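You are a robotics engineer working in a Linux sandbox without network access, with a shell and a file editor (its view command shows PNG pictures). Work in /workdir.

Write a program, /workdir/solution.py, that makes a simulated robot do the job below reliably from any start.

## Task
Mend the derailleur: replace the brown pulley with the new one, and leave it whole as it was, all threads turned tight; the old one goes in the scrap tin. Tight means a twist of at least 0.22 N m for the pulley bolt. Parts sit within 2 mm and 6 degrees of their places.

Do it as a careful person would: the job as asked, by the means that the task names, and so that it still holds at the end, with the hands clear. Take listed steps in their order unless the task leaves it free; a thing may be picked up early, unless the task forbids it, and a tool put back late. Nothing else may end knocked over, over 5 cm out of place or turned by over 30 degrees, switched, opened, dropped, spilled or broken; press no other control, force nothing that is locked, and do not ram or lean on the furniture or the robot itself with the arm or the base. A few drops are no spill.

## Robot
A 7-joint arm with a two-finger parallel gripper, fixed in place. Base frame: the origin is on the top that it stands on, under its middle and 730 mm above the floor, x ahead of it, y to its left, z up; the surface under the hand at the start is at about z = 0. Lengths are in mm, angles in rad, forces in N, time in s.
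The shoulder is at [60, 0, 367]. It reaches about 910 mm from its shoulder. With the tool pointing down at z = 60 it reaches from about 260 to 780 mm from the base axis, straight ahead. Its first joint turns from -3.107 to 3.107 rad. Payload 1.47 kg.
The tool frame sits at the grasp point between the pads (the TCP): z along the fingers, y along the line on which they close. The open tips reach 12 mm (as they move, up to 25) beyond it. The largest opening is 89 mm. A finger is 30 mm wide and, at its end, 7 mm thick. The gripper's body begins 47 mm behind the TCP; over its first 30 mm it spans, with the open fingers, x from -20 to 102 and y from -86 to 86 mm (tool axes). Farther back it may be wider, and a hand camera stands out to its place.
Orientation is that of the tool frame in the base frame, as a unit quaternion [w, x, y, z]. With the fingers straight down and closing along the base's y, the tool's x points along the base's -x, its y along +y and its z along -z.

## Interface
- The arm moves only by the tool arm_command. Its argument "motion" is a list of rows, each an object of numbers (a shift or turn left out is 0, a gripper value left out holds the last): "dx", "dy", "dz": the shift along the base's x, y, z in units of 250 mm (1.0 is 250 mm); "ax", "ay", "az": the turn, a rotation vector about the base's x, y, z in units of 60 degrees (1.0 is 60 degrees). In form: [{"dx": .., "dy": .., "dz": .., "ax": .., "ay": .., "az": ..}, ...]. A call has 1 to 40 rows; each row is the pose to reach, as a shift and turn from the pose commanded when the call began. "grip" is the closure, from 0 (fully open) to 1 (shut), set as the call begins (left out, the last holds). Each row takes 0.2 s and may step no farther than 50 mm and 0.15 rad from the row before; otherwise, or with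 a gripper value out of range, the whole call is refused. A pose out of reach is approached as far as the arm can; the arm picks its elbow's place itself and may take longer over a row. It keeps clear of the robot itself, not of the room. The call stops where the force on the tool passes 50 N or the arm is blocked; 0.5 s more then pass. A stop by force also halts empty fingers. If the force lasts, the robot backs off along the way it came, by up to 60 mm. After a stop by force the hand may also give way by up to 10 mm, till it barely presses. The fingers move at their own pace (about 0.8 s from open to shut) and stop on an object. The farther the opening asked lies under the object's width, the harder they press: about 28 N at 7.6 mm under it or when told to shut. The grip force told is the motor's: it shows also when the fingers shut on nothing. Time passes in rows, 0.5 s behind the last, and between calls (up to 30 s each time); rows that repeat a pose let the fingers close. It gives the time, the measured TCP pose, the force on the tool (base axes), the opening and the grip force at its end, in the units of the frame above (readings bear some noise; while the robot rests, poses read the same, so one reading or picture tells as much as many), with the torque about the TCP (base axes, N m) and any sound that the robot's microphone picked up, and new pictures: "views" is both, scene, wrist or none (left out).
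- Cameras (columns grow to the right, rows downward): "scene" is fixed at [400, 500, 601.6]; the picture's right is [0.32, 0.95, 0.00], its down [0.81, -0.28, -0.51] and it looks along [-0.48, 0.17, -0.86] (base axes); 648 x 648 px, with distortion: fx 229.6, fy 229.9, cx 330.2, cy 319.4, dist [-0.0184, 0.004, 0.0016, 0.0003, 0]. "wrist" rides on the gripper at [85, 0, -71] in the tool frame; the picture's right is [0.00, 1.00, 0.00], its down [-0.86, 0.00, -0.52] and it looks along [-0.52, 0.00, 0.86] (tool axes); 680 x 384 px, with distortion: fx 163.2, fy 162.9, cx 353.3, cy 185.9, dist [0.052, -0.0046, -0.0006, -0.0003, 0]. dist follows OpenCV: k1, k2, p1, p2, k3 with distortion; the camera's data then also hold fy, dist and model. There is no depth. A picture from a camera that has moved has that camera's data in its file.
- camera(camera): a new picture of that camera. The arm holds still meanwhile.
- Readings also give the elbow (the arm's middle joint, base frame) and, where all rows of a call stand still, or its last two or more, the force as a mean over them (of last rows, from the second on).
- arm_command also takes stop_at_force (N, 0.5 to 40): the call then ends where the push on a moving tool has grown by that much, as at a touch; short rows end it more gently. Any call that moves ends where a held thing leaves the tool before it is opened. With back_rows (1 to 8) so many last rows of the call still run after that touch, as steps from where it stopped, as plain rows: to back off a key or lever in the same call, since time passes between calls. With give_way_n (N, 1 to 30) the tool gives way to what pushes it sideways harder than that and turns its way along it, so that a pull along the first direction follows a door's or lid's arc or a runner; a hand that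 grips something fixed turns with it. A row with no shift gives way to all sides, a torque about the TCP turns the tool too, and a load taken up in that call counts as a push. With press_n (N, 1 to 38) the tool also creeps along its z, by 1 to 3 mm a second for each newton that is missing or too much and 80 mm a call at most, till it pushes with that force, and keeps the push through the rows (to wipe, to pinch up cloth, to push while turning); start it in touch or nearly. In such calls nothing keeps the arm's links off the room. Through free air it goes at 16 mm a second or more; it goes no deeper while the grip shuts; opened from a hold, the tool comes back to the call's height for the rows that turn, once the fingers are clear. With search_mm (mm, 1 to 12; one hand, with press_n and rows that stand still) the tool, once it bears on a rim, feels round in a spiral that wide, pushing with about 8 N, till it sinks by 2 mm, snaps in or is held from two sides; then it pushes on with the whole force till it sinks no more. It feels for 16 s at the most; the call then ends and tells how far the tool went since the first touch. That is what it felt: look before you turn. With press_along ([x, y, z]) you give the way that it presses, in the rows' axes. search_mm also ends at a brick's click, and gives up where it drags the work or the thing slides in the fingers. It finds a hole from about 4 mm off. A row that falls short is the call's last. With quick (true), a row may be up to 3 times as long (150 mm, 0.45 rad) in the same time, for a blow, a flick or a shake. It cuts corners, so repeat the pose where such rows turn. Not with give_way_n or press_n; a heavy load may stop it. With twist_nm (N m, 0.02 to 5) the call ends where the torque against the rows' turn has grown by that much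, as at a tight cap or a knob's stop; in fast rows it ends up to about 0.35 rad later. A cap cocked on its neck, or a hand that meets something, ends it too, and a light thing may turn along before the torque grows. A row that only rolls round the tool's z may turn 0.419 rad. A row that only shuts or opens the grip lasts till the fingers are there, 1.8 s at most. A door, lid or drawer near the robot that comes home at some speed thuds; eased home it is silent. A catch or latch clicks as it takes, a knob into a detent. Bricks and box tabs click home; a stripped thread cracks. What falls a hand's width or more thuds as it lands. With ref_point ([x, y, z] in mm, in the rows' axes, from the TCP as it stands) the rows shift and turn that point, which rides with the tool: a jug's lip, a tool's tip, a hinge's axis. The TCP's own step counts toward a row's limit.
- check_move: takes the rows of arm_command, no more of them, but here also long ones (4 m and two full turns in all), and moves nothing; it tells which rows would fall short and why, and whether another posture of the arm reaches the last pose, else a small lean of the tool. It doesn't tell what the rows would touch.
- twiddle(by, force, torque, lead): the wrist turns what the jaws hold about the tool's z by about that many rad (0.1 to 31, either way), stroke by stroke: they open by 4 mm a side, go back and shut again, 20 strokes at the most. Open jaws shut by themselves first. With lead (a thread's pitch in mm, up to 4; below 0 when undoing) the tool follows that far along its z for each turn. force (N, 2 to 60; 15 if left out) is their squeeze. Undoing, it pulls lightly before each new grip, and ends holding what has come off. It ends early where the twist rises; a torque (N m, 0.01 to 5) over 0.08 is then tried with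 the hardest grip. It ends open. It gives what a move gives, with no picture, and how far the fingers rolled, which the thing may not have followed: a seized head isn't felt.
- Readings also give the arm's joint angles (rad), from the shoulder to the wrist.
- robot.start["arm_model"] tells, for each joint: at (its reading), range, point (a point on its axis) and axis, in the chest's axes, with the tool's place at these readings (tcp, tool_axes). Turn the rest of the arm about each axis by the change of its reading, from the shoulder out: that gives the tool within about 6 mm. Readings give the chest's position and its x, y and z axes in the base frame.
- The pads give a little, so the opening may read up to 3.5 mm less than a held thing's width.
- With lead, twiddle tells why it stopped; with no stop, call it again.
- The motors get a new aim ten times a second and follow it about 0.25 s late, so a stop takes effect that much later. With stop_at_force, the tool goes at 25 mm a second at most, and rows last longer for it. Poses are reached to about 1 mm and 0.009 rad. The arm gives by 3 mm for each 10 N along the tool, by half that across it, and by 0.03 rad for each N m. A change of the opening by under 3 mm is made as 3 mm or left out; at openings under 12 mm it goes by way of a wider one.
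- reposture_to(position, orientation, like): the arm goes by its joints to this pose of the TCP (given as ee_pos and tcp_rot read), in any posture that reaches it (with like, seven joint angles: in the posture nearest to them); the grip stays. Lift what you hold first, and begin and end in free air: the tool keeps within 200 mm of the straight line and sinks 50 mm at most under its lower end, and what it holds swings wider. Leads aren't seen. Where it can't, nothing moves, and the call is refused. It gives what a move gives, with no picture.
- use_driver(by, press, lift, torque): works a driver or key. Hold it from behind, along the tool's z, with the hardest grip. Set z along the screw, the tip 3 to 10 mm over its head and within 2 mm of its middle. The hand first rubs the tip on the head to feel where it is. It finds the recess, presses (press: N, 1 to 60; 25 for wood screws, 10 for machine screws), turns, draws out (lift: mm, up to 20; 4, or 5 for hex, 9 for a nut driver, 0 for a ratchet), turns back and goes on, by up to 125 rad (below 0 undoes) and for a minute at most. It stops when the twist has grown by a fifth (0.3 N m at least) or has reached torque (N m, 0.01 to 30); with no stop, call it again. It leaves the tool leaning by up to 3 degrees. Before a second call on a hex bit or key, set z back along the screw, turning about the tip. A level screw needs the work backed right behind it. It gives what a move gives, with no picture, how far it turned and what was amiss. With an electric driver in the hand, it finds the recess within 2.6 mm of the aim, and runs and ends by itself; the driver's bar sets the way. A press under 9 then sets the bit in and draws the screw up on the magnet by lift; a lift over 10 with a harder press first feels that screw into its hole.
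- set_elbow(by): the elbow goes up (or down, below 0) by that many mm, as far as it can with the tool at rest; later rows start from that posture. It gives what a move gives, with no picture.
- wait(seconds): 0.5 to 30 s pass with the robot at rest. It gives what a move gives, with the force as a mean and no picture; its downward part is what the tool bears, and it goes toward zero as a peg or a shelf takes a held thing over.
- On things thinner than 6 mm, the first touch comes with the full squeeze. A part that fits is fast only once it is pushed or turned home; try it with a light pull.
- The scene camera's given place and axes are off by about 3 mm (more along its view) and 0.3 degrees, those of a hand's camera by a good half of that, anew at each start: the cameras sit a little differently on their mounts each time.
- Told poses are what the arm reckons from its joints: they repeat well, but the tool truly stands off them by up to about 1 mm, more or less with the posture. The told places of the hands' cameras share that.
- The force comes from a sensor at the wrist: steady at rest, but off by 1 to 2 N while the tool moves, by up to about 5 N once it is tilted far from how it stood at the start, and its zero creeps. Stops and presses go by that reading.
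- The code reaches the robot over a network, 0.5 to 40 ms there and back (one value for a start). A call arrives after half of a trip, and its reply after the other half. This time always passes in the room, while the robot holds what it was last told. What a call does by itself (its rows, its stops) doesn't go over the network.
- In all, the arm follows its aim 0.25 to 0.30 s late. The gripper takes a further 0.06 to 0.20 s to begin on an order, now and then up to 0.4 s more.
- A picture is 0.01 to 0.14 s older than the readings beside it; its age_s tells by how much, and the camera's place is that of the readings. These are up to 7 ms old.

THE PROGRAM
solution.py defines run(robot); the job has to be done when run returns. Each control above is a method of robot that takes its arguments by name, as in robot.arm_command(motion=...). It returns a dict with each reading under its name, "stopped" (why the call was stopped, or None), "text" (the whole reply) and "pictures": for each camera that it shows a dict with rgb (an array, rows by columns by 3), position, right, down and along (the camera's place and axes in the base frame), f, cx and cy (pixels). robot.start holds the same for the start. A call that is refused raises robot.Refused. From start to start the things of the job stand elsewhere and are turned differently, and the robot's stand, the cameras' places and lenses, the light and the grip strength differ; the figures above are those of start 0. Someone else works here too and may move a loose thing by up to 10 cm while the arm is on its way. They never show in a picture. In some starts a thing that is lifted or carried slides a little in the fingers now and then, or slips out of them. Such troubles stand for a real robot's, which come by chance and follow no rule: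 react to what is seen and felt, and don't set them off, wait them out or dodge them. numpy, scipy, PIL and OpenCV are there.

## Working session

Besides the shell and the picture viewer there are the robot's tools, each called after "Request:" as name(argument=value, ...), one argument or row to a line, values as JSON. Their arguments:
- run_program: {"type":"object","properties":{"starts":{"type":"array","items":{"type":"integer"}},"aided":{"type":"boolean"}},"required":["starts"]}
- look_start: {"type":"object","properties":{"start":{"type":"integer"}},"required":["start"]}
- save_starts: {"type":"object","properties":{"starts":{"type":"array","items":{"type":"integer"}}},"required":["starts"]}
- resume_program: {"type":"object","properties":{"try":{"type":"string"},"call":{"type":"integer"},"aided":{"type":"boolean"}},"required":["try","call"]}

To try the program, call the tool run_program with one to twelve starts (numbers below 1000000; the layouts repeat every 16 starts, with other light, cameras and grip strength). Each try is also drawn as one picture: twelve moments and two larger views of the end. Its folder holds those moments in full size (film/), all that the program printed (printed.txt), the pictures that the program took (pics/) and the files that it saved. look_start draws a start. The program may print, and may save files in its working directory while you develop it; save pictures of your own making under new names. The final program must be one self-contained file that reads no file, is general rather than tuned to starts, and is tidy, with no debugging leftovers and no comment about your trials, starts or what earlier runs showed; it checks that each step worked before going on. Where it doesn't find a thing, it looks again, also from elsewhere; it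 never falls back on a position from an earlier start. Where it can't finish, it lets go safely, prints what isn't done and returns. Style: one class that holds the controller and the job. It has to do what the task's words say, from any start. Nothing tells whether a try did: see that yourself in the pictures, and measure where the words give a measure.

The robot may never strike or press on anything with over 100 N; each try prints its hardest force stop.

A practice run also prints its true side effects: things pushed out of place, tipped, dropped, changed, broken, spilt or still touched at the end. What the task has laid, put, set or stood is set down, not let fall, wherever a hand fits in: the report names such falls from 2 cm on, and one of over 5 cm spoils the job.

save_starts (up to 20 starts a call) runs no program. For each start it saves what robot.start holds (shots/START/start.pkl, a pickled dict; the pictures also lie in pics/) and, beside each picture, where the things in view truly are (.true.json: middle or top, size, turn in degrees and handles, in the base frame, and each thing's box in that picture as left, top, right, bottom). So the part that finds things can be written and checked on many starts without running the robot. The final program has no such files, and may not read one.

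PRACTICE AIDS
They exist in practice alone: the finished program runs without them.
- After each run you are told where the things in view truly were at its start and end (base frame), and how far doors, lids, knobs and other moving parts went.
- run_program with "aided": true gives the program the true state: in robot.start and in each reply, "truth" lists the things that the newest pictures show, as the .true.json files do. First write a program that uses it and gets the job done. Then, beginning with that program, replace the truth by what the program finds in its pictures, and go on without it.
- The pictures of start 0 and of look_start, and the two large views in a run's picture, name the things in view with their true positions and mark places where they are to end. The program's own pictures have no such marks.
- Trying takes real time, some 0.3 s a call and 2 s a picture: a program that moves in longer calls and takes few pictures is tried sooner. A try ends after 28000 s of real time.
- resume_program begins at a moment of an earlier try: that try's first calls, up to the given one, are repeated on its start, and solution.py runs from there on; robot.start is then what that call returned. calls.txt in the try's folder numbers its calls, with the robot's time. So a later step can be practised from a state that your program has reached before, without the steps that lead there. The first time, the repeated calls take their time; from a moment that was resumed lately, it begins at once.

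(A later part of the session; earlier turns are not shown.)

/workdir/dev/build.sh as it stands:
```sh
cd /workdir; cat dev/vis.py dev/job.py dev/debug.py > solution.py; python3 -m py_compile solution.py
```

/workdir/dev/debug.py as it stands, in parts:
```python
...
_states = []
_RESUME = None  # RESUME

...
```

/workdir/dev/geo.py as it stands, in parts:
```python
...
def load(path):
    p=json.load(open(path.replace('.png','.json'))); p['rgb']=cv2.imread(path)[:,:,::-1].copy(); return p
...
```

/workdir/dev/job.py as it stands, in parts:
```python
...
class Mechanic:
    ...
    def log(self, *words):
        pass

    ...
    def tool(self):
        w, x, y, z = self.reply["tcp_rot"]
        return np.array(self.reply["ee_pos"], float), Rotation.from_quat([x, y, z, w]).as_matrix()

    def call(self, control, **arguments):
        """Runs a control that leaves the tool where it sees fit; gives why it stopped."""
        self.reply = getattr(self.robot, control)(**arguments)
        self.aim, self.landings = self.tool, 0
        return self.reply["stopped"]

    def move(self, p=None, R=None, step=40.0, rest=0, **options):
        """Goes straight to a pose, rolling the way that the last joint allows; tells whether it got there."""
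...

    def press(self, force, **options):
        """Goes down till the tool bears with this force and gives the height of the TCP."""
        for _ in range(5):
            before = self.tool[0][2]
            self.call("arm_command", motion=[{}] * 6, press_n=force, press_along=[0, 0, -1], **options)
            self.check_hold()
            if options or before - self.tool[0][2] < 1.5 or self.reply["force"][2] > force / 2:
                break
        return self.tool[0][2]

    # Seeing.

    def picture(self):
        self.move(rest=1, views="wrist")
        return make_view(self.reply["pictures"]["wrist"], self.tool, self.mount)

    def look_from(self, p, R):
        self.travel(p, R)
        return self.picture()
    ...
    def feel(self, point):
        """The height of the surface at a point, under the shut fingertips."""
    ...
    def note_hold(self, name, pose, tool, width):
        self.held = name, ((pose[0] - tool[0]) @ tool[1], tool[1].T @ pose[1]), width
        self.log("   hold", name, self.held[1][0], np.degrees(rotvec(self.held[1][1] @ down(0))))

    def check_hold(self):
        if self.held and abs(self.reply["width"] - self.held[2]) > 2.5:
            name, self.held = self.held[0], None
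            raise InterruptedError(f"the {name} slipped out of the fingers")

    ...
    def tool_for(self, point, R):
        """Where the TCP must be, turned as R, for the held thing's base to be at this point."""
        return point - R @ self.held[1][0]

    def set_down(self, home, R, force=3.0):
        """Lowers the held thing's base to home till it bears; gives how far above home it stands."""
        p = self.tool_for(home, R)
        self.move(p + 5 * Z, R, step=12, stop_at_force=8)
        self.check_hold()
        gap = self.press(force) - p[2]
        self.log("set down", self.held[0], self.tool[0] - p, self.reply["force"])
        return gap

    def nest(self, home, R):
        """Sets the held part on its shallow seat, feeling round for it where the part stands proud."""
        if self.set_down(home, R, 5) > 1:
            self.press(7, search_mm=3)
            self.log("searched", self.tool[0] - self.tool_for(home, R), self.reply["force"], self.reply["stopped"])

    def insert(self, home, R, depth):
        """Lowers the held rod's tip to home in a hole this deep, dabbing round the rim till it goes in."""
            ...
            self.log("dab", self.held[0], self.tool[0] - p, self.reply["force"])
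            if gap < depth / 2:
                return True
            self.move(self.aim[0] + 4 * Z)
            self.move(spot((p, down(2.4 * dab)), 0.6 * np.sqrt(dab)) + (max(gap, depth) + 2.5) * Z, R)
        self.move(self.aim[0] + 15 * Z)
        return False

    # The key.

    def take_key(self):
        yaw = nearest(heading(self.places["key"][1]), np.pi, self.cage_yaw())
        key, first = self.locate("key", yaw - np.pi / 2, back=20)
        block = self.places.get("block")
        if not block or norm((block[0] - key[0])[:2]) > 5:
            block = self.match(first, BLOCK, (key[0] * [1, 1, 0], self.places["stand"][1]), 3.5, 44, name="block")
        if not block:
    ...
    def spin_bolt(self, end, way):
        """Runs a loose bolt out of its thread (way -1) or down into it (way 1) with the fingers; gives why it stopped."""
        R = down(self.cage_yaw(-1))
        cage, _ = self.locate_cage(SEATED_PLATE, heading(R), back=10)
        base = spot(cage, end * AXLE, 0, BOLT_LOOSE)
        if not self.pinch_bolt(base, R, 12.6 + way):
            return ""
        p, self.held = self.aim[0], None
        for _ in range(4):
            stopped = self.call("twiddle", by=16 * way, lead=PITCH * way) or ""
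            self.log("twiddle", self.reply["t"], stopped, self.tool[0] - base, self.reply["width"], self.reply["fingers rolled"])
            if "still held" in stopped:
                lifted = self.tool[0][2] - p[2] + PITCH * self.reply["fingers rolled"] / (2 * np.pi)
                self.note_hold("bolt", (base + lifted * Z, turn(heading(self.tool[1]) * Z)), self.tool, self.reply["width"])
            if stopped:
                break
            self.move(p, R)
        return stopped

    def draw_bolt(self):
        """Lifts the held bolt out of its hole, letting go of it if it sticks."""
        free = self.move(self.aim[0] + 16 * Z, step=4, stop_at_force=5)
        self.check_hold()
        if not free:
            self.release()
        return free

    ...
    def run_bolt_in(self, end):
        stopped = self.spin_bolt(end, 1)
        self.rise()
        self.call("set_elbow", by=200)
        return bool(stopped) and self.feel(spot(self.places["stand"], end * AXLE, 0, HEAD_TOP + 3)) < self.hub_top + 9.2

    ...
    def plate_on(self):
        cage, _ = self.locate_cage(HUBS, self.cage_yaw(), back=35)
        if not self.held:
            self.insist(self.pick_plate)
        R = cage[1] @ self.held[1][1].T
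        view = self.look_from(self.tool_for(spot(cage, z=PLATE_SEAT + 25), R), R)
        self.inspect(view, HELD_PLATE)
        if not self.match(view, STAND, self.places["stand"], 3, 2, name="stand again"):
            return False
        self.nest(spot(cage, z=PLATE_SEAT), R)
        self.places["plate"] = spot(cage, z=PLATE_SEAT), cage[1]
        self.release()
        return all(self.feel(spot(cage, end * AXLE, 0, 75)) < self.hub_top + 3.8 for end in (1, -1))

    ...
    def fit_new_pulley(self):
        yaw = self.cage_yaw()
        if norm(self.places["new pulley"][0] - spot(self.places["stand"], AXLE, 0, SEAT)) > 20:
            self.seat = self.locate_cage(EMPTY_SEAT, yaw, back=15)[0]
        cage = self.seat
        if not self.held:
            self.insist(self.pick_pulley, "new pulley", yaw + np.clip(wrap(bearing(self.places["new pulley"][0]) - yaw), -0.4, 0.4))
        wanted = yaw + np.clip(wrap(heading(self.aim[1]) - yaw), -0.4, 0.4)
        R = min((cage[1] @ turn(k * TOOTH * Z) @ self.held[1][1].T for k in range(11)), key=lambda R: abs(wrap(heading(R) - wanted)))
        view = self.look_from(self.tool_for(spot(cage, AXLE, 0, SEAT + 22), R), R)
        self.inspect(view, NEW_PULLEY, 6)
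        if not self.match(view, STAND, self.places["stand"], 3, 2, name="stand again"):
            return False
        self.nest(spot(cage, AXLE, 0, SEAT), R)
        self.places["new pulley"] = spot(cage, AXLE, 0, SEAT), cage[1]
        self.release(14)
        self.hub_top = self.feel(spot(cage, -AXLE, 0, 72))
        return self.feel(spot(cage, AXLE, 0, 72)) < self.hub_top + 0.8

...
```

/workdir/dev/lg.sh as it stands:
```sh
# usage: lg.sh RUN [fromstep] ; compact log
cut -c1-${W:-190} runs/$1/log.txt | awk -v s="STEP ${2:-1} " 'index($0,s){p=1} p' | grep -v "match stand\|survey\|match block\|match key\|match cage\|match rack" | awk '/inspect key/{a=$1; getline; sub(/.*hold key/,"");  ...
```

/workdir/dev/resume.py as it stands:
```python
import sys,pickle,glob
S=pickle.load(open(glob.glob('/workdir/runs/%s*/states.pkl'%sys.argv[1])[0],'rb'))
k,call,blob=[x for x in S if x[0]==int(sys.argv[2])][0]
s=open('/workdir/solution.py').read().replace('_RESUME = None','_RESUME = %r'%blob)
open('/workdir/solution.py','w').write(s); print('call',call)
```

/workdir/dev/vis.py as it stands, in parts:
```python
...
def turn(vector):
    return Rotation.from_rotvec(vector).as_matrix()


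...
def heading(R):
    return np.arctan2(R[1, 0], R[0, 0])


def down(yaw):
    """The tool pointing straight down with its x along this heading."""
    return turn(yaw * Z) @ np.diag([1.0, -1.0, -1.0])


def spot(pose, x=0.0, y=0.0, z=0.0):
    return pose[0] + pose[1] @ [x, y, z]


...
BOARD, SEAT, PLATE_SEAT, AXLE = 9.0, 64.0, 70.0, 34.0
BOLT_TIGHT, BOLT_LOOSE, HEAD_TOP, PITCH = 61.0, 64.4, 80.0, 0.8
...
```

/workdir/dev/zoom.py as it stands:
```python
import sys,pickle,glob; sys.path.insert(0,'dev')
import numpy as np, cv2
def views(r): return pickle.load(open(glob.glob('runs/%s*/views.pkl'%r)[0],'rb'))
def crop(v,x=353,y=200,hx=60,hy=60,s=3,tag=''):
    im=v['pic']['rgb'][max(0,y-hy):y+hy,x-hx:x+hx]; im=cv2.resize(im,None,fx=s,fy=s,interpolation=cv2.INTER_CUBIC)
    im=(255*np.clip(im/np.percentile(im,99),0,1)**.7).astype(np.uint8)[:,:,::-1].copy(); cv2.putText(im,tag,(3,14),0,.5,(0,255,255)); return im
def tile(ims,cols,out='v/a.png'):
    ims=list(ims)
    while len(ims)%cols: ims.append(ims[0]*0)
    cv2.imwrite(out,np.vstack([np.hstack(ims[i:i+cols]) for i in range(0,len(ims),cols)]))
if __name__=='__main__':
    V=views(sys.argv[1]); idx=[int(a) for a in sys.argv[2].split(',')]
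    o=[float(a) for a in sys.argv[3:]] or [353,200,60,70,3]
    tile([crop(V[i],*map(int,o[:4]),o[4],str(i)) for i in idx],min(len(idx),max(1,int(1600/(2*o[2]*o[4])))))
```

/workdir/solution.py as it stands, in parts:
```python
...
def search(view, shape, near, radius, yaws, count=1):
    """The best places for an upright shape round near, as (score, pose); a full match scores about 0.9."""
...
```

```bash
cd /workdir; W=170 sh dev/lg.sh 022_start58 1 | grep -v "hold\|match"
```

```text
0/-1 === STEP 1 loosen [1.00] t 31.40
5/1 key lean [0.04 0.02 1.00] [154.8 527.8 94.7]
8/1 grasp key [0.12 0.03 -0.36] [0.22 0.23 -0.26] 15.70 [0.00 0.40 0.50] 19.60
12/2 key  [-0.26 0.87 84.8] [-0.84 -0.19 0.14]
16/3 key  [-0.27 0.87 85.1] [-0.84 -0.19 0.14]
17/3 key on [291.0 429.8 0.00] [291.2 429.6 85.4]
18/3 drive 76.40 0.35 the twist has grown [289.6 429.6 76.3] [-0.07 -0.04 0.14] [-0.54 0.23 -0.00]
29/3 twists [0.00 0.01 0.02 0.21 0.40 0.30 0.20 0.09 0.01 0.01 0.01]
30/3 leave [-0.20 -1.80 4.30] [-0.20 0.01 -0.02]
33/3 === STEP 2 loosen [-1.00] t 91.70
35/4 key  [-1.17 0.37 92.3] [-0.41 -0.81 0.15]
39/5 key  [-1.17 0.37 92.2] [-0.41 -0.81 0.15]
40/5 key on [338.9 382.3 0.00] [338.7 382.8 85.3]
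41/5 drive 116.50 0.07 the twist has grown [338.4 381.4 76.8] [-0.06 0.02 0.14] [-0.83 0.33 0.00]
51/5 twists [0.00 0.02 0.03 0.40 0.40 0.29 0.18 0.05 0.01 0.01]
52/5 leave [-0.60 -2.90 6.10] [-0.24 0.07 -0.02]
55/5 === STEP 3 return_key [] t 130.70
57/6 key  [-0.54 -0.09 91.0] [-0.09 -0.37 0.15]
60/7 key  [-0.54 -0.09 91.4] [-0.09 -0.37 0.15]
65/7 dab key [0.54 -0.44 0.56] [-0.40 -1.90 5.00]
68/7 === STEP 4 bolt_to_rack [1.00] t 147.40
77/9 grasp bolt [0.07 0.38 0.17] [-0.23 0.68 0.17] 7.90 [-0.80 0.60 0.10] 19.90
78/9 twiddle 222.00  [-0.33 0.28 38.8] 14.40 -16.00
80/9 twiddle 263.00 it has come off its thread and is still held [-0.13 -0.42 42.2] 7.90 -9.95
86/10 inspect [0.91 0.50 0.32 0.36 0.27 0.21 0.12] 0.95 [-1.86 -0.37 -0.00]
88/10 dab bolt [0.76 -0.21 6.55] [-1.50 -2.20 4.50]
91/10 dab bolt [-0.94 0.49 -0.65] [-0.50 -0.70 2.10]
93/10 === STEP 5 bolt_to_rack [-1.00] t 282.10
103/12 grasp bolt [0.62 0.19 0.17] [-0.28 0.99 0.07] 8.50 [-1.90 1.60 0.00] 19.50
104/12 twiddle 355.80  [0.12 1.59 38.9] 14.40 -16.00
106/12 twiddle 398.20 it has come off its thread and is still held [-0.38 1.49 42.2] 7.90 -9.95
112/13 inspect [0.72 0.54 0.43 0.19 0.26 0.13 0.08] 0.90 [-1.13 -0.98 0.00]
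115/13 dab bolt [0.23 0.35 -0.45] [-1.10 -1.50 4.70]
117/13 === STEP 6 plate_aside [] t 416.20
120/14 bare board [417.6 423.2 9.00] [417.6 423.2 9.00]
128/16 grasp plate [0.30 -0.24 0.39] [0.10 -0.24 0.39] 4.00 [-0.40 -0.10 -0.30] 18.10
133/17 inspect [0.94 0.93 0.91 0.87 0.79 0.72 0.65] 0.94 [-0.60 0.25 -0.00]
135/17 set down plate [0.70 0.69 -0.20] [-2.10 -2.00 4.20]
137/17 === STEP 7 scrap_old_pulley [] t 443.10
146/20 pulley z [0.08 -0.06 -0.67]
148/20 grasp old pulley [-0.20 -0.16 -0.12] [-0.20 0.14 0.28] 44.80 [-0.70 0.00 0.10] 19.90
155/21 set down old pulley [0.88 0.21 1.67] [-1.50 -1.00 3.80]
157/21 === STEP 8 fit_new_pulley [] t 472.40
166/24 pulley z [0.11 0.35 1.09]
168/24 grasp new pulley [-0.14 0.10 0.12] [-0.04 0.10 0.22] 45.50 [-0.40 0.00 -0.10] 20.00
173/25 inspect [0.79 0.69 0.45 0.20 0.10 0.07 0.10] 0.80 [0.27 0.22 -0.00]
175/25 set down new pulley [0.38 0.53 0.43] [-1.20 -1.20 5.80]
182/25 feel [339.4 381.4 72.0] 72.09 [-2.20 -2.20 5.00]
188/25 feel [291.6 429.8 72.0] 72.19 [-2.30 -3.30 7.00]
189/25 === STEP 9 plate_on [] t 516.20
200/28 grasp plate [0.17 0.55 -0.11] [-0.33 -0.55 -0.31] 4.00 [-0.70 -0.10 -0.30] 18.20
205/29 inspect [0.66 0.71 0.71 0.68 0.64 0.58 0.51] 0.66 [0.40 0.99 0.00]
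207/29 set down plate [-0.27 1.00 1.60] [-1.50 -0.80 4.90]
208/29    STOP arm_command stopped in row 6: it sank and bears again, or is held from two sides [315.9 404.9 99.9] [-1.00 0.10 0.60] 4.00
208/29 searched [-0.67 -0.90 -0.50] [-1.00 0.10 0.60] stopped in row 6: it sank and bears again, or is held from two sides; 
215/29 feel [292.0 430.1 75.0] 74.49 [-1.40 -1.30 5.30]
221/29 feel [339.8 381.8 75.0] 74.69 [-1.90 -1.50 4.60]
222/29 === STEP 10 bolt_to_cage [1.00] t 565.00
232/31 grasp bolt [0.22 0.17 -0.33] [-0.28 0.47 -0.23] 7.90 [-0.70 -0.10 -0.30] 19.60
237/32 inspect [0.97 0.85 0.60 0.21 0.18 0.22 0.02] 0.97 [-0.40 0.07 -0.00]
240/32 dab bolt [-0.18 0.01 -1.10] [-2.00 -2.50 3.80]
242/32 === STEP 11 run_bolt_in [1.00] t 589.20
250/33 grasp bolt [0.14 -0.17 -0.63] [-0.66 0.83 -0.73] 7.90 [-2.60 1.60 -0.50] 20.30
251/33 twiddle 656.20  [-0.36 1.03 35.6] 14.00 16.00
253/33 twiddle 717.40  [-0.06 1.43 36.4] 14.00 16.00
255/33 twiddle 721.10 the grip shut on nothing [-0.56 -0.17 40.0] 0.00 0.00
261/33 feel [291.1 429.9 83.0] 80.19 [-1.40 -1.50 3.60]
262/33 === STEP 12 bolt_to_cage [-1.00] t 728.30
272/35 grasp bolt [-0.79 0.00 0.17] [0.51 -0.40 0.27] 8.50 [-0.80 -0.40 -0.70] 19.70
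277/36 inspect [0.91 0.55 0.40 0.26 0.15 0.04 -0.04] 0.94 [-0.88 -1.09 -0.00]
280/36 dab bolt [-0.59 0.63 -2.10] [-4.60 -2.50 7.00]
282/36 === STEP 13 run_bolt_in [-1.00] t 751.90
290/37 grasp bolt [0.03 0.20 -0.03] [0.23 -0.30 -0.53] 7.90 [-0.10 -1.30 -0.50] 19.80
291/37 twiddle 821.00  [0.63 0.30 35.4] 14.00 16.00
293/37 twiddle 886.60  [1.33 0.70 37.0] 14.00 16.00
295/37 twiddle 890.80 the grip shut on nothing [0.63 0.30 39.9] 0.00 0.00
302/37 feel [339.1 381.5 83.0] 80.09 [-1.10 -0.10 3.50]
303/37 === STEP 14 tighten [1.00] t 899.80
309/39 key lean [0.01 -0.01 1.00] [153.1 525.6 94.7]
312/39 grasp key [0.07 0.32 -0.28] [0.17 0.32 -0.18] 15.70 [-0.40 0.10 0.00] 20.30
316/40 key  [-1.32 0.52 77.4] [-0.61 -0.85 -0.05]
319/41 key  [-1.33 0.53 77.9] [-0.61 -0.85 -0.05]
320/41 key on [291.4 430.5 0.00] [291.5 430.7 84.7]
321/41 drive 941.80 0.61 the twist has grown [290.9 430.6 77.3] [0.02 -0.09 0.01] [-0.83 -0.53 -0.00]
329/41 twists [0.00 0.01 0.00 0.05 0.18 0.31 0.33 0.35]
330/41 leave [-1.20 -1.00 5.70] [-0.07 0.00 0.00]
333/41 === STEP 15 tighten [-1.00] t 954.10
335/42 key  [-1.20 0.41 82.6] [-0.49 -0.71 -0.05]
339/43 key  [-1.19 0.41 82.4] [-0.49 -0.71 -0.05]
340/43 key on [339.4 382.8 0.00] [339.7 381.9 85.1]
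341/43 drive 980.80 0.07 the twist has grown [339.5 382.9 77.2] [0.04 -0.09 0.00] [0.29 -0.82 0.00]
351/43 twists [0.00 0.01 0.00 0.10 0.26 0.28 0.30 0.32 0.34 0.35]
352/43 leave [-1.30 -1.10 3.90] [0.00 -0.05 -0.01]
355/43 === STEP 16 return_key [] t 995.00
357/44 key  [-1.46 -0.24 82.1] [-0.03 -0.89 -0.05]
360/45 key  [-1.45 -0.24 81.6] [-0.03 -0.89 -0.05]
365/45 dab key [-0.52 -0.19 1.06] [-0.60 -2.30 4.50]
369/45 === END t 1015.90
```

```bash
cd /workdir; cat > dev/tr.py <<'E'
import sys; sys.path.insert(0,'dev')
from zoom import *
V=views(sys.argv[1]); last={}
for i,v in enumerate(V):
    out=[]
    for t in v['truth'] or []:
        if 'centre' in t and any(w in t['name'] for w in sys.argv[2:]):
            s=(tuple(int(x) for x in t['centre']),int(t['yaw']),t['tilt'])
            if last.get(t['name'])!=s: out.append('%s %s %d t%d'%(t['name'],*s)); last[t['name']]=s
    if out: print(v['call'],'/',i,'; '.join(out))
E
python3 dev/tr.py 022_start58 "black pulley" "new pulley" clamped plate; grep "match cage\|hold plate" runs/022_start58/log.txt | sed -n 12,24p | cut -c1-120
```

```text
2 / 0 black pulley (339, 383, 68) 135 t0; new pulley (265, 598, 23) 135 t0; cage plate (315, 407, 77) 135 t0; clamped derailleur (320, 377, 38) 135 t0
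86 / 10 black pulley (339, 383, 68) 134 t0
112 / 13 black pulley (339, 383, 68) 133 t0; cage plate (315, 408, 77) 135 t0
133 / 17 cage plate (417, 424, 46) 135 t1
140 / 18 cage plate (417, 425, 16) 135 t0
173 / 25 new pulley (291, 430, 89) 135 t0
192 / 26 new pulley (291, 431, 68) 135 t0
205 / 29 cage plate (315, 406, 102) 135 t0
225 / 30 black pulley (339, 383, 68) 137 t0; new pulley (291, 431, 68) 139 t0; cage plate (315, 408, 77) 135 t0
245 / 33 new pulley (291, 431, 68) 140 t0; cage plate (315, 407, 77) 135 t0
265 / 34 black pulley (340, 383, 68) 137 t0; cage plate (316, 407, 77) 135 t0
285 / 37 black pulley (339, 383, 68) 139 t0; cage plate (315, 407, 77) 135 t0; clamped derailleur (321, 377, 38) 135 t0
306 / 38 black pulley (339, 383, 68) 140 t0
335 / 42 cage plate (315, 408, 77) 135 t0
357 / 44 black pulley (339, 384, 68) 140 t0; new pulley (291, 432, 68) 140 t0
205/29    hold plate [0.58 -0.30 30.4] [-0.11 0.04 0.21]
225/30 match cage 0.93 0.96 [315.8 406.6] [0.73 0.41] 0.49
237/32 match cage again 0.95 0.97 [315.9 406.6] [0.11 -0.05] -0.03
245/33 match cage 0.88 0.95 [315.8 405.5] [0.83 -0.16] 0.08
265/34 match cage 0.91 0.97 [316.6 405.9] [1.34 -0.17] 0.22
277/36 match cage again 0.82 0.94 [316.5 405.8] [-0.10 -0.08] -0.03
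285/37 match cage 0.88 0.99 [315.0 406.4] [-0.13 0.79] 0.03
316/40 match cage 0.90 1.00 [315.1 406.2] [-1.33 1.01] 0.61
319/41 match cage again 0.80 0.90 [315.5 406.6] [0.36 0.36] -0.08
335/42 match cage 0.90 1.00 [315.5 406.7] [-1.44 1.03] 0.76
339/43 match cage again 0.83 1.00 [315.4 406.8] [-0.18 0.11] -0.15
```

```bash
cd /workdir; python3 - <<'E'
s=open('dev/job.py').read()
def rep(a,b,new):
    global s
    i=s.index(a); j=s.index(b,i)
    s=s[:i]+new+s[j:]
def sub(a,b):
    global s
    assert s.count(a)==1,(a,s.count(a))
    s=s.replace(a,b)
rep("    def press(self","    # Seeing.",'''    def press(self, force):
        """Goes down till the tool bears with this force and gives the height of the TCP."""
        for _ in range(5):
            before = self.tool[0][2]
            self.call("arm_command", motion=[{}] * 6, press_n=force, press_along=[0, 0, -1])
            self.check_hold()
            if before - self.tool[0][2] < 1.5 or self.reply["force"][2] > force / 2:
                break
        return self.tool[0][2]

''')
rep("    def set_down(self","    # The key.",'''    def set_down(self, home, R):
        """Lowers the held thing's base to home till it bears; gives how far above home it stands."""
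        p = self.tool_for(home, R)
        self.move(p + 5 * Z, R, step=12, stop_at_force=8)
        self.check_hold()
        gap = self.press(3) - p[2]
        self.log("set down", self.held[0], self.tool[0] - p, self.reply["force"])
        return gap

    def insert(self, home, R, depth):
        """Lowers the held thing's base to home, this far below a rim, dabbing round the rim till it goes in."""
        p, gaps = self.tool_for(home, R), []
        self.move(p + (depth + 4) * Z, R, step=12, stop_at_force=8)
        self.check_hold()
        for dab in range(1, 25):
            landed = self.tool[0] - p
            gaps.append(self.press(4) - p[2])
            self.log("dab", self.held[0], landed[:2], self.tool[0] - p, self.reply["force"])
            if gaps[-1] < max(0.45 * depth, max(gaps) - 0.65 * depth):
                return True
            self.move(self.aim[0] + (max(depth - gaps[-1], 0) + 3.5) * Z)
            self.move(spot((p, down(2.4 * dab)), 0.55 * np.sqrt(dab % 18)) + (max(gaps[-1], depth) + 2.5) * Z, R)
        self.move(self.aim[0] + 15 * Z)
        return False

''')
sub('''        self.nest(spot(cage, z=PLATE_SEAT), R)
''','''        if not self.insert(spot(cage, z=PLATE_SEAT), R, 2):
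            return False
''')
sub('''        self.nest(spot(cage, AXLE, 0, SEAT), R)
''','''        if not self.insert(spot(cage, AXLE, 0, SEAT + 0.3), R, 2):
            return False
''')
rep("        p, self.held = self.aim[0], None\n        for _ in range(4):","    def draw_bolt",'''        p, self.held = self.aim[0], None
        for _ in range(3 - way):
            before = self.tool[0][2]
            stopped = self.call("twiddle", by=14 * way, lead=PITCH * way) or ""
            self.log("twiddle", self.reply["t"], stopped, before - base[2], self.tool[0] - base, self.reply["width"], self.reply["fingers rolled"])
            if "still held" in stopped:
                lifted = self.tool[0][2] - before + PITCH * self.reply["fingers rolled"] / (2 * np.pi)
                self.note_hold("bolt", (base + lifted * Z, turn(heading(self.tool[1]) * Z)), self.tool, self.reply["width"])
            if stopped:
                break
            self.move(p - 0.8 * max(way, 0) * Z, R)
        return stopped

''')
sub('''        stopped = self.spin_bolt(end, 1)
''','''        self.spin_bolt(end, 1)
''')
sub("return bool(stopped) and self.feel(","return self.feel(")
open('dev/job.py','w').write(s)
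E
sh dev/build.sh; python3 dev/resume.py 022_start58 8; sed -n 1,3p runs/022_start58/calls.txt
```

```text
call 157
1 1.2 s arm_command
2 2.1 s set_elbow
3 6.0 s arm_command
```

```bash
cd /workdir; cat > dev/resume.py <<'E'
import sys,pickle,glob,re
d=glob.glob('/workdir/runs/%s*'%sys.argv[1])[0]
S=pickle.load(open(d+'/states.pkl','rb'))
k,call,blob=[x for x in S if x[0]==int(sys.argv[2])][0]
t=float(re.search(r'=== STEP %d .* t (\S+)'%k,open(d+'/log.txt').read())[1])
call=min((l.split() for l in open(d+'/calls.txt') if l[0].isdigit()),key=lambda w:abs(float(w[1])-t))[0]
s=open('/workdir/solution.py').read().replace('_RESUME = None','_RESUME = %r'%blob)
open('/workdir/solution.py','w').write(s); print('call',call)
E
sh dev/build.sh; python3 dev/resume.py 022_start58 8
```

```text
call 175
```

Request:
resume_program(
  try="022_start58",
  call=175,
  aided=true,
)

```text
start 58: the program ran to its end; ended at 271 s after 7 calls; force stops 2, the hardest at 56 N; side effects: none; picture: runs/023_start58/film.png
truly, at the start (base frame, mm): black pulley middle [339.0, 383.0, 68.0], turned 135.0 degrees; new pulley middle [265.0, 598.0, 23.0], turned 135.0 degrees; cage plate middle [315.0, 407.0, 77.0], turned 135.0 degrees; pulley bolt middle [339.0, 383.0, 70.0], turned 135.0 degrees; pulley bolt middle [290.0, 431.0, 70.0], turned 135.0 degrees; brown pulley middle [290.0, 431.0, 68.0], turned 135.0 degrees; scrap tin top [527.0, 308.0, 13.0], turned 135.0 degrees; clamped derailleur middle [320.0, 377.0, 38.0], turned 135.0 degrees; repair board middle [343.0, 435.0, 22.0], turned 135.0 degrees; tee handle hex key middle [153.0, 528.0, 58.0], turned 135.0 degrees; derailleur leaflet middle [271.0, 66.0, 133.0], turned 120.0 degrees; scrap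 tin middle [527.0, 308.0, 21.0], turned 135.0 degrees
truly, at the end (base frame, mm): black pulley middle [339.0, 383.0, 68.0], turned 135.0 degrees; new pulley middle [265.0, 598.0, 23.0], turned 135.0 degrees; cage plate middle [315.0, 407.0, 77.0], turned 135.0 degrees; pulley bolt middle [339.0, 383.0, 71.0], turned 175.0 degrees; pulley bolt middle [291.0, 431.0, 71.0], turned -179.0 degrees; brown pulley middle [291.0, 431.0, 68.0], turned 135.0 degrees; clamped derailleur middle [320.0, 377.0, 38.0], turned 135.0 degrees; repair board middle [343.0, 435.0, 22.0], turned 135.0 degrees; tee handle hex key middle [232.0, 549.0, 17.0], turned 39.0 degrees; scrap tin middle [527.0, 308.0, 21.0], turned 135.0 degrees; derailleur leaflet middle [267.0, -46.0, 133.0], turned 122.0 degrees
Not done: the cage does not look as it should
```

```bash
cd /workdir; W=150 sh dev/lg.sh 023_start58 8 | grep -v "hold\|match\|grasp\|key  \|key lean\|key on\|leave"
```

```text
0/-1 === STEP 8 fit_new_pulley [] t 258.70
```

```bash
cd /workdir; sh dev/build.sh; cat > dev/sum.py <<'E'
import sys,re,glob
for f in sorted(sum((glob.glob('runs/%s*/log.txt'%a) for a in sys.argv[1:]),[])):
    out=[];n=0;last=None
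    def flush():
        global n
        if n: out.append('%s%d'%(what[0].upper(),n)); n=0
    for l in open(f):
        m=re.search(r' dab (\w+)',l)
        if m: n+=1; what=m[1]; continue
        if 'STOP' in l and n: continue
        flush()
        m=re.search(r'=== STEP (\d+)',l)
        if m: out.append('/'+m[1]+':')
        m=re.search(r'grasp key .* (\S+)$',l)
        if m: last=None; F=m[1]
        m=re.search(r'hold key \[\S+ \S+ (\S+)\]',l)
        if m:
            z=float(m[1])
            if last is None: last=z
            if abs(z-last)>2.5: out.append('k%+d'%round(z-last)); last=z
        m=re.search(r'RETRY (\w+)',l)
        if m: out.append('R('+m[1]+')')
        m=re.search(r'SLIP the (\w+)',l)
        if m: out.append('SLIP('+m[1]+')')
        m=re.search(r' inspect \[.*\] (\S+) \[(\S+) (\S+) (\S+)\]',l)
        if m and (float(m[1])<0.6 or abs(float(m[4]))>1): out.append('insp(%s,%s)'%(m[1],m[4]))
        if ' survey ' in l and len(out)>1: out.append('survey')
        if 'Traceback' in l: out.append('CRASH')
        if 'SOUND' in l: out.append(l.split('heard:')[-1].strip())
        m=re.search(r'END t (\S+)',l)
        if m: out.append('END '+m[1])
    flush()
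    s=' '.join(out); s=re.sub(r'/\d+: (?=/|END)','',s)
    print(f[5:].split('/')[0],'F'+F,s[:260])
E
```

```text
(no output)
```

Request:
run_program(
  starts=[55,44,53],
  aided=true,
)

```text
start 55: the program ran to its end; ended at 1071 s after 401 calls; force stops 0; side effects: none; picture: runs/024_start55/film.png
truly, at the start (base frame, mm): black pulley middle [339.0, 453.0, 68.0], turned 135.0 degrees; new pulley middle [265.0, 668.0, 23.0], turned 135.0 degrees; cage plate middle [314.0, 477.0, 77.0], turned 135.0 degrees; pulley bolt middle [339.0, 453.0, 70.0], turned 135.0 degrees; pulley bolt middle [290.0, 501.0, 70.0], turned 135.0 degrees; brown pulley middle [290.0, 501.0, 68.0], turned 135.0 degrees; scrap tin top [527.0, 379.0, 13.0], turned 135.0 degrees; derailleur leaflet middle [178.0, 226.0, 133.0], turned 141.0 degrees; scrap tin middle [527.0, 379.0, 21.0], turned 135.0 degrees
truly, at the end (base frame, mm): black pulley middle [339.0, 454.0, 68.0], turned 135.0 degrees; new pulley middle [291.0, 503.0, 68.0], turned 137.0 degrees; cage plate middle [314.0, 479.0, 77.0], turned 135.0 degrees; pulley bolt middle [291.0, 502.0, 70.0], turned 83.0 degrees; brown pulley middle [525.0, 379.0, 17.0], turned 35.0 degrees; scrap tin top [527.0, 379.0, 13.0], turned 135.0 degrees; tee handle hex key middle [152.0, 598.0, 58.0], turned 134.0 degrees; repair board middle [343.0, 506.0, 22.0], turned 135.0 degrees; clamped derailleur middle [320.0, 448.0, 38.0], turned 135.0 degrees; derailleur leaflet middle [178.0, 226.0, 133.0], turned 141.0 degrees
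Done.

start 44: the program ran to its end; ended at 1094 s after 394 calls; force stops 0; side effects: none; picture: runs/024_start44/film.png
truly, at the start (base frame, mm): black pulley middle [268.0, 524.0, 68.0], turned 135.0 degrees; new pulley middle [194.0, 739.0, 23.0], turned 135.0 degrees; cage plate middle [244.0, 548.0, 77.0], turned 135.0 degrees; brown pulley middle [220.0, 572.0, 68.0], turned 135.0 degrees; scrap tin top [456.0, 449.0, 13.0], turned 135.0 degrees; tee handle hex key middle [82.0, 669.0, 58.0], turned 135.0 degrees; derailleur leaflet middle [132.0, 258.0, 133.0], turned 141.0 degrees; clamped derailleur middle [249.0, 518.0, 38.0], turned 135.0 degrees; repair board middle [272.0, 576.0, 22.0], turned 135.0 degrees
truly, at the end (base frame, mm): black pulley middle [268.0, 525.0, 68.0], turned 135.0 degrees; new pulley middle [220.0, 574.0, 68.0], turned 144.0 degrees; cage plate middle [244.0, 550.0, 77.0], turned 135.0 degrees; pulley bolt middle [220.0, 573.0, 70.0], turned 83.0 degrees; brown pulley middle [456.0, 451.0, 17.0], turned 35.0 degrees; scrap tin top [456.0, 450.0, 13.0], turned 135.0 degrees; tee handle hex key middle [81.0, 670.0, 58.0], turned 135.0 degrees; repair board middle [272.0, 577.0, 22.0], turned 135.0 degrees; clamped derailleur middle [249.0, 519.0, 38.0], turned 135.0 degrees; derailleur leaflet middle [132.0, 258.0, 133.0], turned 141.0 degrees
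Done.

start 53: the program ran to its end; ended at 1031 s after 376 calls; force stops 0; side effects: none; picture: runs/024_start53/film.png
truly, at the start (base frame, mm): black pulley middle [339.0, 383.0, 68.0], turned 135.0 degrees; new pulley middle [265.0, 598.0, 23.0], turned 135.0 degrees; cage plate middle [315.0, 407.0, 77.0], turned 135.0 degrees; pulley bolt middle [339.0, 383.0, 70.0], turned 135.0 degrees; pulley bolt middle [291.0, 431.0, 70.0], turned 135.0 degrees; brown pulley middle [291.0, 431.0, 68.0], turned 135.0 degrees; scrap tin top [527.0, 308.0, 13.0], turned 135.0 degrees; scrap tin middle [527.0, 308.0, 21.0], turned 135.0 degrees; derailleur leaflet middle [265.0, 95.0, 137.0], turned 114.0 degrees; clamped derailleur middle [320.0, 377.0, 38.0], turned 135.0 degrees; repair board middle [343.0, 435.0, 22.0], turned 135.0 degrees
truly, at the end (base frame, mm): black pulley middle [340.0, 383.0, 68.0], turned 134.0 degrees; new pulley middle [292.0, 432.0, 68.0], turned 143.0 degrees; cage plate middle [316.0, 408.0, 77.0], turned 135.0 degrees; pulley bolt middle [340.0, 383.0, 70.0], turned 82.0 degrees; pulley bolt middle [292.0, 431.0, 70.0], turned 67.0 degrees; brown pulley middle [527.0, 308.0, 17.0], turned 35.0 degrees; scrap tin top [527.0, 308.0, 13.0], turned 135.0 degrees; tee handle hex key middle [153.0, 527.0, 58.0], turned 135.0 degrees; repair board middle [343.0, 435.0, 22.0], turned 135.0 degrees; clamped derailleur middle [321.0, 377.0, 38.0], turned 135.0 degrees
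Done.
```

```bash
cd /workdir; python3 dev/sum.py 024
```

```text
024_start44 F27.40 /3: k+6 K1 /4: B1 /5: B1 /8: N1 /9: P2 /10: B1 /12: B1 /14: k+7 /15: R(tighten) k+7 /16: K1 END 1094.30
024_start53 F27.90 /1: k+3 /3: K1 /4: B1 /5: B1 /8: N1 /9: P1 /10: B1 /12: B1 /16: K1 END 1030.70
024_start55 F24.80 /3: K2 /4: B1 /5: B1 /8: N1 /9: P1 /10: B1 /12: B1 /15: R(tighten) k+9 /16: K3 END 1071.40
```

```bash
cd /workdir; for s in 44 53 55; do echo == $s; python3 dev/tr.py 024_start$s "black pulley" "new pulley" | cut -c1-130; grep "=== STEP" runs/024_start$s/log.txt | awk '{printf "%s:%s ",$4,$1}'; echo; done
```

```text
== 44
4 / 0 black pulley (268, 524, 68) 135 t0; new pulley (194, 739, 23) 135 t0
102 / 16 black pulley (268, 524, 68) 134 t0
134 / 20 black pulley (268, 525, 68) 134 t0
187 / 31 new pulley (221, 572, 91) 143 t0
206 / 32 black pulley (268, 524, 68) 135 t0; new pulley (220, 572, 68) 143 t0
241 / 36 black pulley (268, 525, 68) 136 t0; new pulley (220, 573, 68) 144 t0
282 / 40 new pulley (220, 573, 68) 145 t0
363 / 50 black pulley (268, 525, 68) 135 t0; new pulley (220, 573, 68) 144 t0
383 / 52 new pulley (220, 574, 68) 144 t0
0:0/-1 1:18/5 2:50/9 3:71/11 4:84/13 5:107/16 6:131/19 7:151/23 8:171/27 9:203/31 10:238/35 11:259/38 12:279/39 13:300/42 14:319/43 15:351/47 16:381/51 
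== 53
4 / 0 black pulley (339, 383, 68) 135 t0; new pulley (265, 598, 23) 135 t0
126 / 19 black pulley (339, 383, 68) 132 t0
187 / 31 new pulley (291, 431, 90) 144 t3
206 / 32 new pulley (291, 431, 68) 143 t0
259 / 39 black pulley (340, 383, 68) 133 t0; new pulley (292, 431, 68) 143 t0
279 / 40 black pulley (340, 383, 68) 134 t0; new pulley (292, 431, 68) 145 t0
299 / 43 black pulley (339, 383, 68) 134 t0; new pulley (291, 431, 68) 143 t0
319 / 44 black pulley (340, 383, 68) 134 t0; new pulley (292, 431, 68) 143 t0
364 / 50 new pulley (292, 432, 68) 143 t0
0:0/-1 1:18/5 2:50/9 3:71/11 4:84/13 5:107/16 6:131/19 7:151/23 8:171/27 9:203/31 10:235/35 11:256/38 12:276/39 13:296/42 14:316/43 15:343/47 16:362/49 
== 55
4 / 0 black pulley (339, 453, 68) 135 t0; new pulley (265, 668, 23) 135 t0
52 / 10 black pulley (339, 454, 68) 135 t0
105 / 16 black pulley (339, 453, 68) 134 t0
129 / 19 black pulley (339, 454, 68) 133 t0
150 / 23 black pulley (339, 453, 68) 132 t0
190 / 31 new pulley (290, 501, 90) 135 t1
209 / 32 black pulley (339, 453, 68) 133 t0; new pulley (291, 502, 68) 135 t0
241 / 36 black pulley (339, 454, 68) 133 t0
262 / 39 black pulley (339, 453, 68) 135 t0; new pulley (291, 502, 68) 138 t0
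282 / 40 black pulley (339, 454, 68) 135 t0
302 / 43 new pulley (291, 502, 68) 137 t0
382 / 52 new pulley (291, 503, 68) 137 t0
0:0/-1 1:18/5 2:50/9 3:72/11 4:87/13 5:110/16 6:134/19 7:154/23 8:174/27 9:206/31 10:238/35 11:259/38 12:279/39 13:299/42 14:319/43 15:350/47 16:380/51 
```

```bash
cd /workdir; for s in 44 55; do W=150 sh dev/lg.sh 024_start$s 10 | grep -v "hold\|match\|grasp\|key lean\|leave"; done
```

```text
238/35 === STEP 10 bolt_to_cage [1.00] t 585.20
254/38 inspect [0.90 0.85 0.63 0.43 0.31 0.12 0.05] 0.90 [-0.16 -0.60 0.00]
257/38 dab bolt [-0.41 -0.32] [0.09 -0.92 -0.40] [-0.30 -4.90 4.40]
259/38 === STEP 11 run_bolt_in [1.00] t 611.50
268/39 twiddle 669.40  38.20 [-1.17 -0.64 37.8] 13.70 14.00
270/39 twiddle 730.40  37.60 [-0.37 -1.84 36.3] 14.10 14.00
278/39 feel [219.3 572.6 83.0] 79.99 [0.40 -2.60 4.40]
279/39 === STEP 12 bolt_to_cage [-1.00] t 744.50
295/42 inspect [0.95 0.83 0.47 0.35 0.30 0.25 0.07] 0.94 [-0.14 -0.67 0.00]
298/42 dab bolt [-0.64 -0.16] [0.06 0.14 -0.41] [-0.10 -2.70 3.60]
300/42 === STEP 13 run_bolt_in [-1.00] t 768.60
309/43 twiddle 827.50  38.00 [0.27 -0.68 36.4] 13.70 14.00
311/43 twiddle 891.40  38.10 [0.27 -0.98 36.8] 14.80 14.00
318/43 feel [267.8 525.0 83.0] 79.69 [0.20 -1.70 2.50]
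319/43 === STEP 14 tighten [1.00] t 902.20
332/46 key  [-0.22 -0.17 84.6] [0.04 -0.46 -0.35]
336/47 key  [-0.22 -0.17 84.1] [0.04 -0.46 -0.35]
337/47 key on [219.2 574.0 0.00] [219.8 573.4 85.2]
338/47 drive 949.20 0.07 the twist has grown [219.5 573.5 77.6] [0.04 0.11 0.00] [0.34 -0.01 -0.00]
347/47 twists [0.00 0.01 0.02 0.02 0.10 0.29 0.33 0.33 0.36]
351/47 === STEP 15 tighten [-1.00] t 962.70
353/48 key  [-0.24 -0.05 84.4] [-0.04 -0.48 -0.35]
356/49 key  [-0.24 -0.05 84.6] [-0.04 -0.48 -0.35]
357/49 key on [267.3 525.7 0.00] [267.4 526.2 85.0]
358/49 drive 1033.10 0.00 the bit has found no recess [271.6 529.4 80.3] [0.07 0.10 0.01] [1.05 -0.26 0.01]
361/49 RETRY tighten
363/50 key  [-0.88 -0.71 92.0] [0.43 -0.89 -0.34]
367/51 key  [-0.88 -0.71 92.0] [0.43 -0.89 -0.34]
368/51 key on [267.8 526.2 0.00] [267.5 526.7 84.6]
369/51 drive 1062.60 0.07 the twist has grown [267.3 526.0 76.7] [0.06 0.12 0.00] [0.22 0.46 -0.00]
377/51 twists [0.00 0.01 0.01 0.01 0.09 0.25 0.32 0.35]
381/51 === STEP 16 return_key [] t 1075.00
383/52 key  [-0.57 -0.09 93.0] [-0.01 -0.66 -0.35]
386/53 key  [-0.58 -0.09 93.9] [-0.01 -0.66 -0.35]
390/53 dab key [0.21 -0.36] [0.41 0.64 0.30] [0.70 -3.00 4.90]
394/53 === END t 1094.30
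238/35 === STEP 10 bolt_to_cage [1.00] t 572.40
254/38 inspect [0.94 0.79 0.44 0.17 0.27 0.18 0.04] 0.91 [-0.81 0.02 0.00]
257/38 dab bolt [0.01 -0.88] [-0.69 -0.38 -1.10] [-1.40 -3.20 4.60]
259/38 === STEP 11 run_bolt_in [1.00] t 597.20
268/39 twiddle 653.20  38.50 [0.19 -0.02 37.4] 13.50 14.00
270/39 twiddle 715.20  37.70 [0.39 -0.42 36.9] 14.00 14.00
278/39 feel [290.3 502.1 83.0] 79.89 [-0.40 -1.90 3.20]
279/39 === STEP 12 bolt_to_cage [-1.00] t 727.50
294/42 inspect [0.94 0.77 0.43 0.26 0.14 0.06 0.05] 0.92 [0.54 -0.42 0.00]
297/42 dab bolt [-0.21 -0.44] [-0.31 0.56 -0.50] [-1.00 -1.40 5.50]
299/42 === STEP 13 run_bolt_in [-1.00] t 749.80
308/43 twiddle 808.30  37.60 [0.83 -0.74 35.7] 14.00 14.00
310/43 twiddle 880.10  37.60 [0.43 -1.04 37.1] 14.00 14.00
318/43 feel [338.4 453.9 83.0] 80.29 [-0.60 -2.60 4.20]
319/43 === STEP 14 tighten [1.00] t 892.40
332/46 key  [-0.45 -0.22 78.1] [0.29 -0.55 -0.42]
335/47 key  [-0.45 -0.23 78.6] [0.29 -0.55 -0.42]
336/47 key on [290.3 502.9 0.00] [290.4 502.9 85.2]
337/47 drive 936.50 0.09 the twist has grown [291.4 502.5 79.5] [0.25 -0.01 0.00] [-0.47 -0.33 -0.00]
346/47 twists [0.00 0.00 0.00 0.05 0.19 0.29 0.31 0.34 0.38]
350/47 === STEP 15 tighten [-1.00] t 949.40
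352/48 key  [-0.54 -0.09 80.2] [0.19 -0.60 -0.42]
355/49 key  [-0.55 -0.09 80.4] [0.19 -0.60 -0.42]
356/49 key on [338.5 455.1 0.00] [338.3 455.6 85.4]
357/49 drive 1003.20 0.00 the bit has found no recess [340.0 459.2 87.3] [0.13 0.05 0.00] [0.97 0.15 0.00]
360/49 RETRY tighten
362/50 key  [-0.48 -0.64 87.1] [0.56 -0.50 -0.42]
366/51 key  [-0.47 -0.63 87.0] [0.56 -0.50 -0.42]
367/51 key on [338.3 454.9 0.00] [338.3 455.0 84.3]
368/51 drive 1030.30 0.07 the twist has grown [339.1 455.0 77.5] [0.24 -0.03 0.00] [0.00 0.23 0.00]
376/51 twists [0.00 0.01 0.01 0.01 0.18 0.30 0.33 0.35]
380/51 === STEP 16 return_key [] t 1042.40
382/52 key  [-0.68 -0.32 86.9] [0.34 -0.65 -0.42]
385/53 key  [-0.69 -0.33 87.6] [0.34 -0.65 -0.42]
387/53 dab key [-0.39 -0.33] [0.01 -0.23 30.7] [-0.10 -3.30 4.40]
390/53 dab key [-0.39 0.77] [-0.39 1.17 31.1] [-0.50 -3.10 3.90]
397/53 dab key [-0.19 -1.33] [-0.49 -1.13 0.04] [0.00 -1.50 0.70]
401/53 === END t 1071.40
```

```bash
cd /workdir; for s in 44 53 55; do W=150 sh dev/lg.sh 024_start$s 8 | sed -n 2,9p; grep "match stand\|match cage" runs/024_start$s/log.txt | grep "/28 \|/31 "; done; python3 - <<'E'
import sys; sys.path.insert(0,'dev')
from zoom import *
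ims=[]
for s in (44,53,55):
    V=views('024_start%d'%s)
    ims+=[crop(V[i],353,y,90,80,2,'%d/%d'%(s,i)) for i,y in ((28,150),(30,170),(31,190),(32,150))]
tile(ims,4)
E
```

```text
176/29 match new pulley 0.97 0.96 [194.6 739.5] [1.35 0.02] -1.72
180/30 match pulley again 0.93 0.96 [194.7 739.3] [0.06 -0.20] -0.21
180/30 pulley z [-0.12 0.25 1.15]
182/30 grasp new pulley [-0.70 -0.01 -0.01] [-0.70 -0.11 0.09] 45.50 [0.80 -0.50 -0.30] 27.30
182/30    hold new pulley [-1.24 0.68 21.5] [-14.8 -11.1 105.5]
187/31 inspect [0.83 0.72 0.52 0.35 0.23 0.19 0.18] 0.85 [-0.14 -0.99 -0.00]
187/31    hold new pulley [-2.12 0.27 21.3] [-13.6 -11.9 96.6]
189/31 dab new pulley [0.14 -0.57] [-0.06 -0.27 -0.56] [0.20 -1.60 2.90]
174/28 match stand 0.92 0.84 [244.4 548.4] [1.27 -0.18] -0.02
174/28 match cage 0.97 0.74 [244.7 548.4] [0.24 0.07] -0.18
187/31 match stand again 0.69 0.54 [244.3 548.0] [-0.13 -0.42] -0.13
176/29 match new pulley 0.97 0.99 [264.9 597.3] [0.21 -2.82] -1.79
180/30 match pulley again 0.90 0.83 [265.4 596.8] [0.48 -0.42] -0.97
180/30 pulley z [0.08 0.29 1.20]
182/30 grasp new pulley [0.35 0.37 -0.43] [0.15 0.37 -0.63] 45.20 [-1.00 0.70 0.20] 27.60
182/30    hold new pulley [-0.27 -0.24 21.0] [-0.00 0.13 106.4]
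187/31 inspect [0.77 0.63 0.39 0.20 0.12 0.13 0.14] 0.78 [0.54 0.32 0.00]
187/31    hold new pulley [-0.12 0.36 21.0] [-0.01 0.13 98.7]
189/31 dab new pulley [0.51 -0.07] [0.31 0.13 0.38] [-1.90 -1.10 4.60]
174/28 match stand 0.91 0.83 [315.2 406.4] [-0.07 0.68] 0.30
174/28 match cage 0.96 0.86 [315.6 406.1] [0.39 -0.28] -0.08
187/31 match stand again 0.71 0.70 [315.1 406.3] [-0.14 -0.07] -0.00
179/29 match new pulley 0.98 0.99 [264.6 669.1] [1.47 0.18] -1.71
183/30 match pulley again 0.90 0.90 [264.7 669.0] [0.07 -0.01] -0.47
183/30 pulley z [-0.02 0.23 0.59]
185/30 grasp new pulley [-0.13 0.44 -0.11] [-0.53 -0.76 -0.71] 45.20 [0.20 -0.40 0.00] 24.90
185/30    hold new pulley [0.53 0.76 20.9] [-0.00 -0.00 106.4]
190/31 inspect [0.78 0.65 0.41 0.22 0.08 0.06 0.07] 0.78 [-0.62 -0.16 -0.00]
190/31    hold new pulley [0.55 0.12 20.9] [-0.00 -0.00 106.1]
192/31 dab new pulley [-0.44 0.26] [0.46 0.76 -0.04] [-1.10 -3.60 6.60]
177/28 match stand 0.91 0.86 [314.3 478.2] [0.19 0.09] 0.21
177/28 match cage 0.97 0.88 [314.5 478.2] [0.17 -0.04] -0.09
190/31 match stand again 0.65 0.67 [314.2 478.5] [-0.15 0.26] 0.13
```

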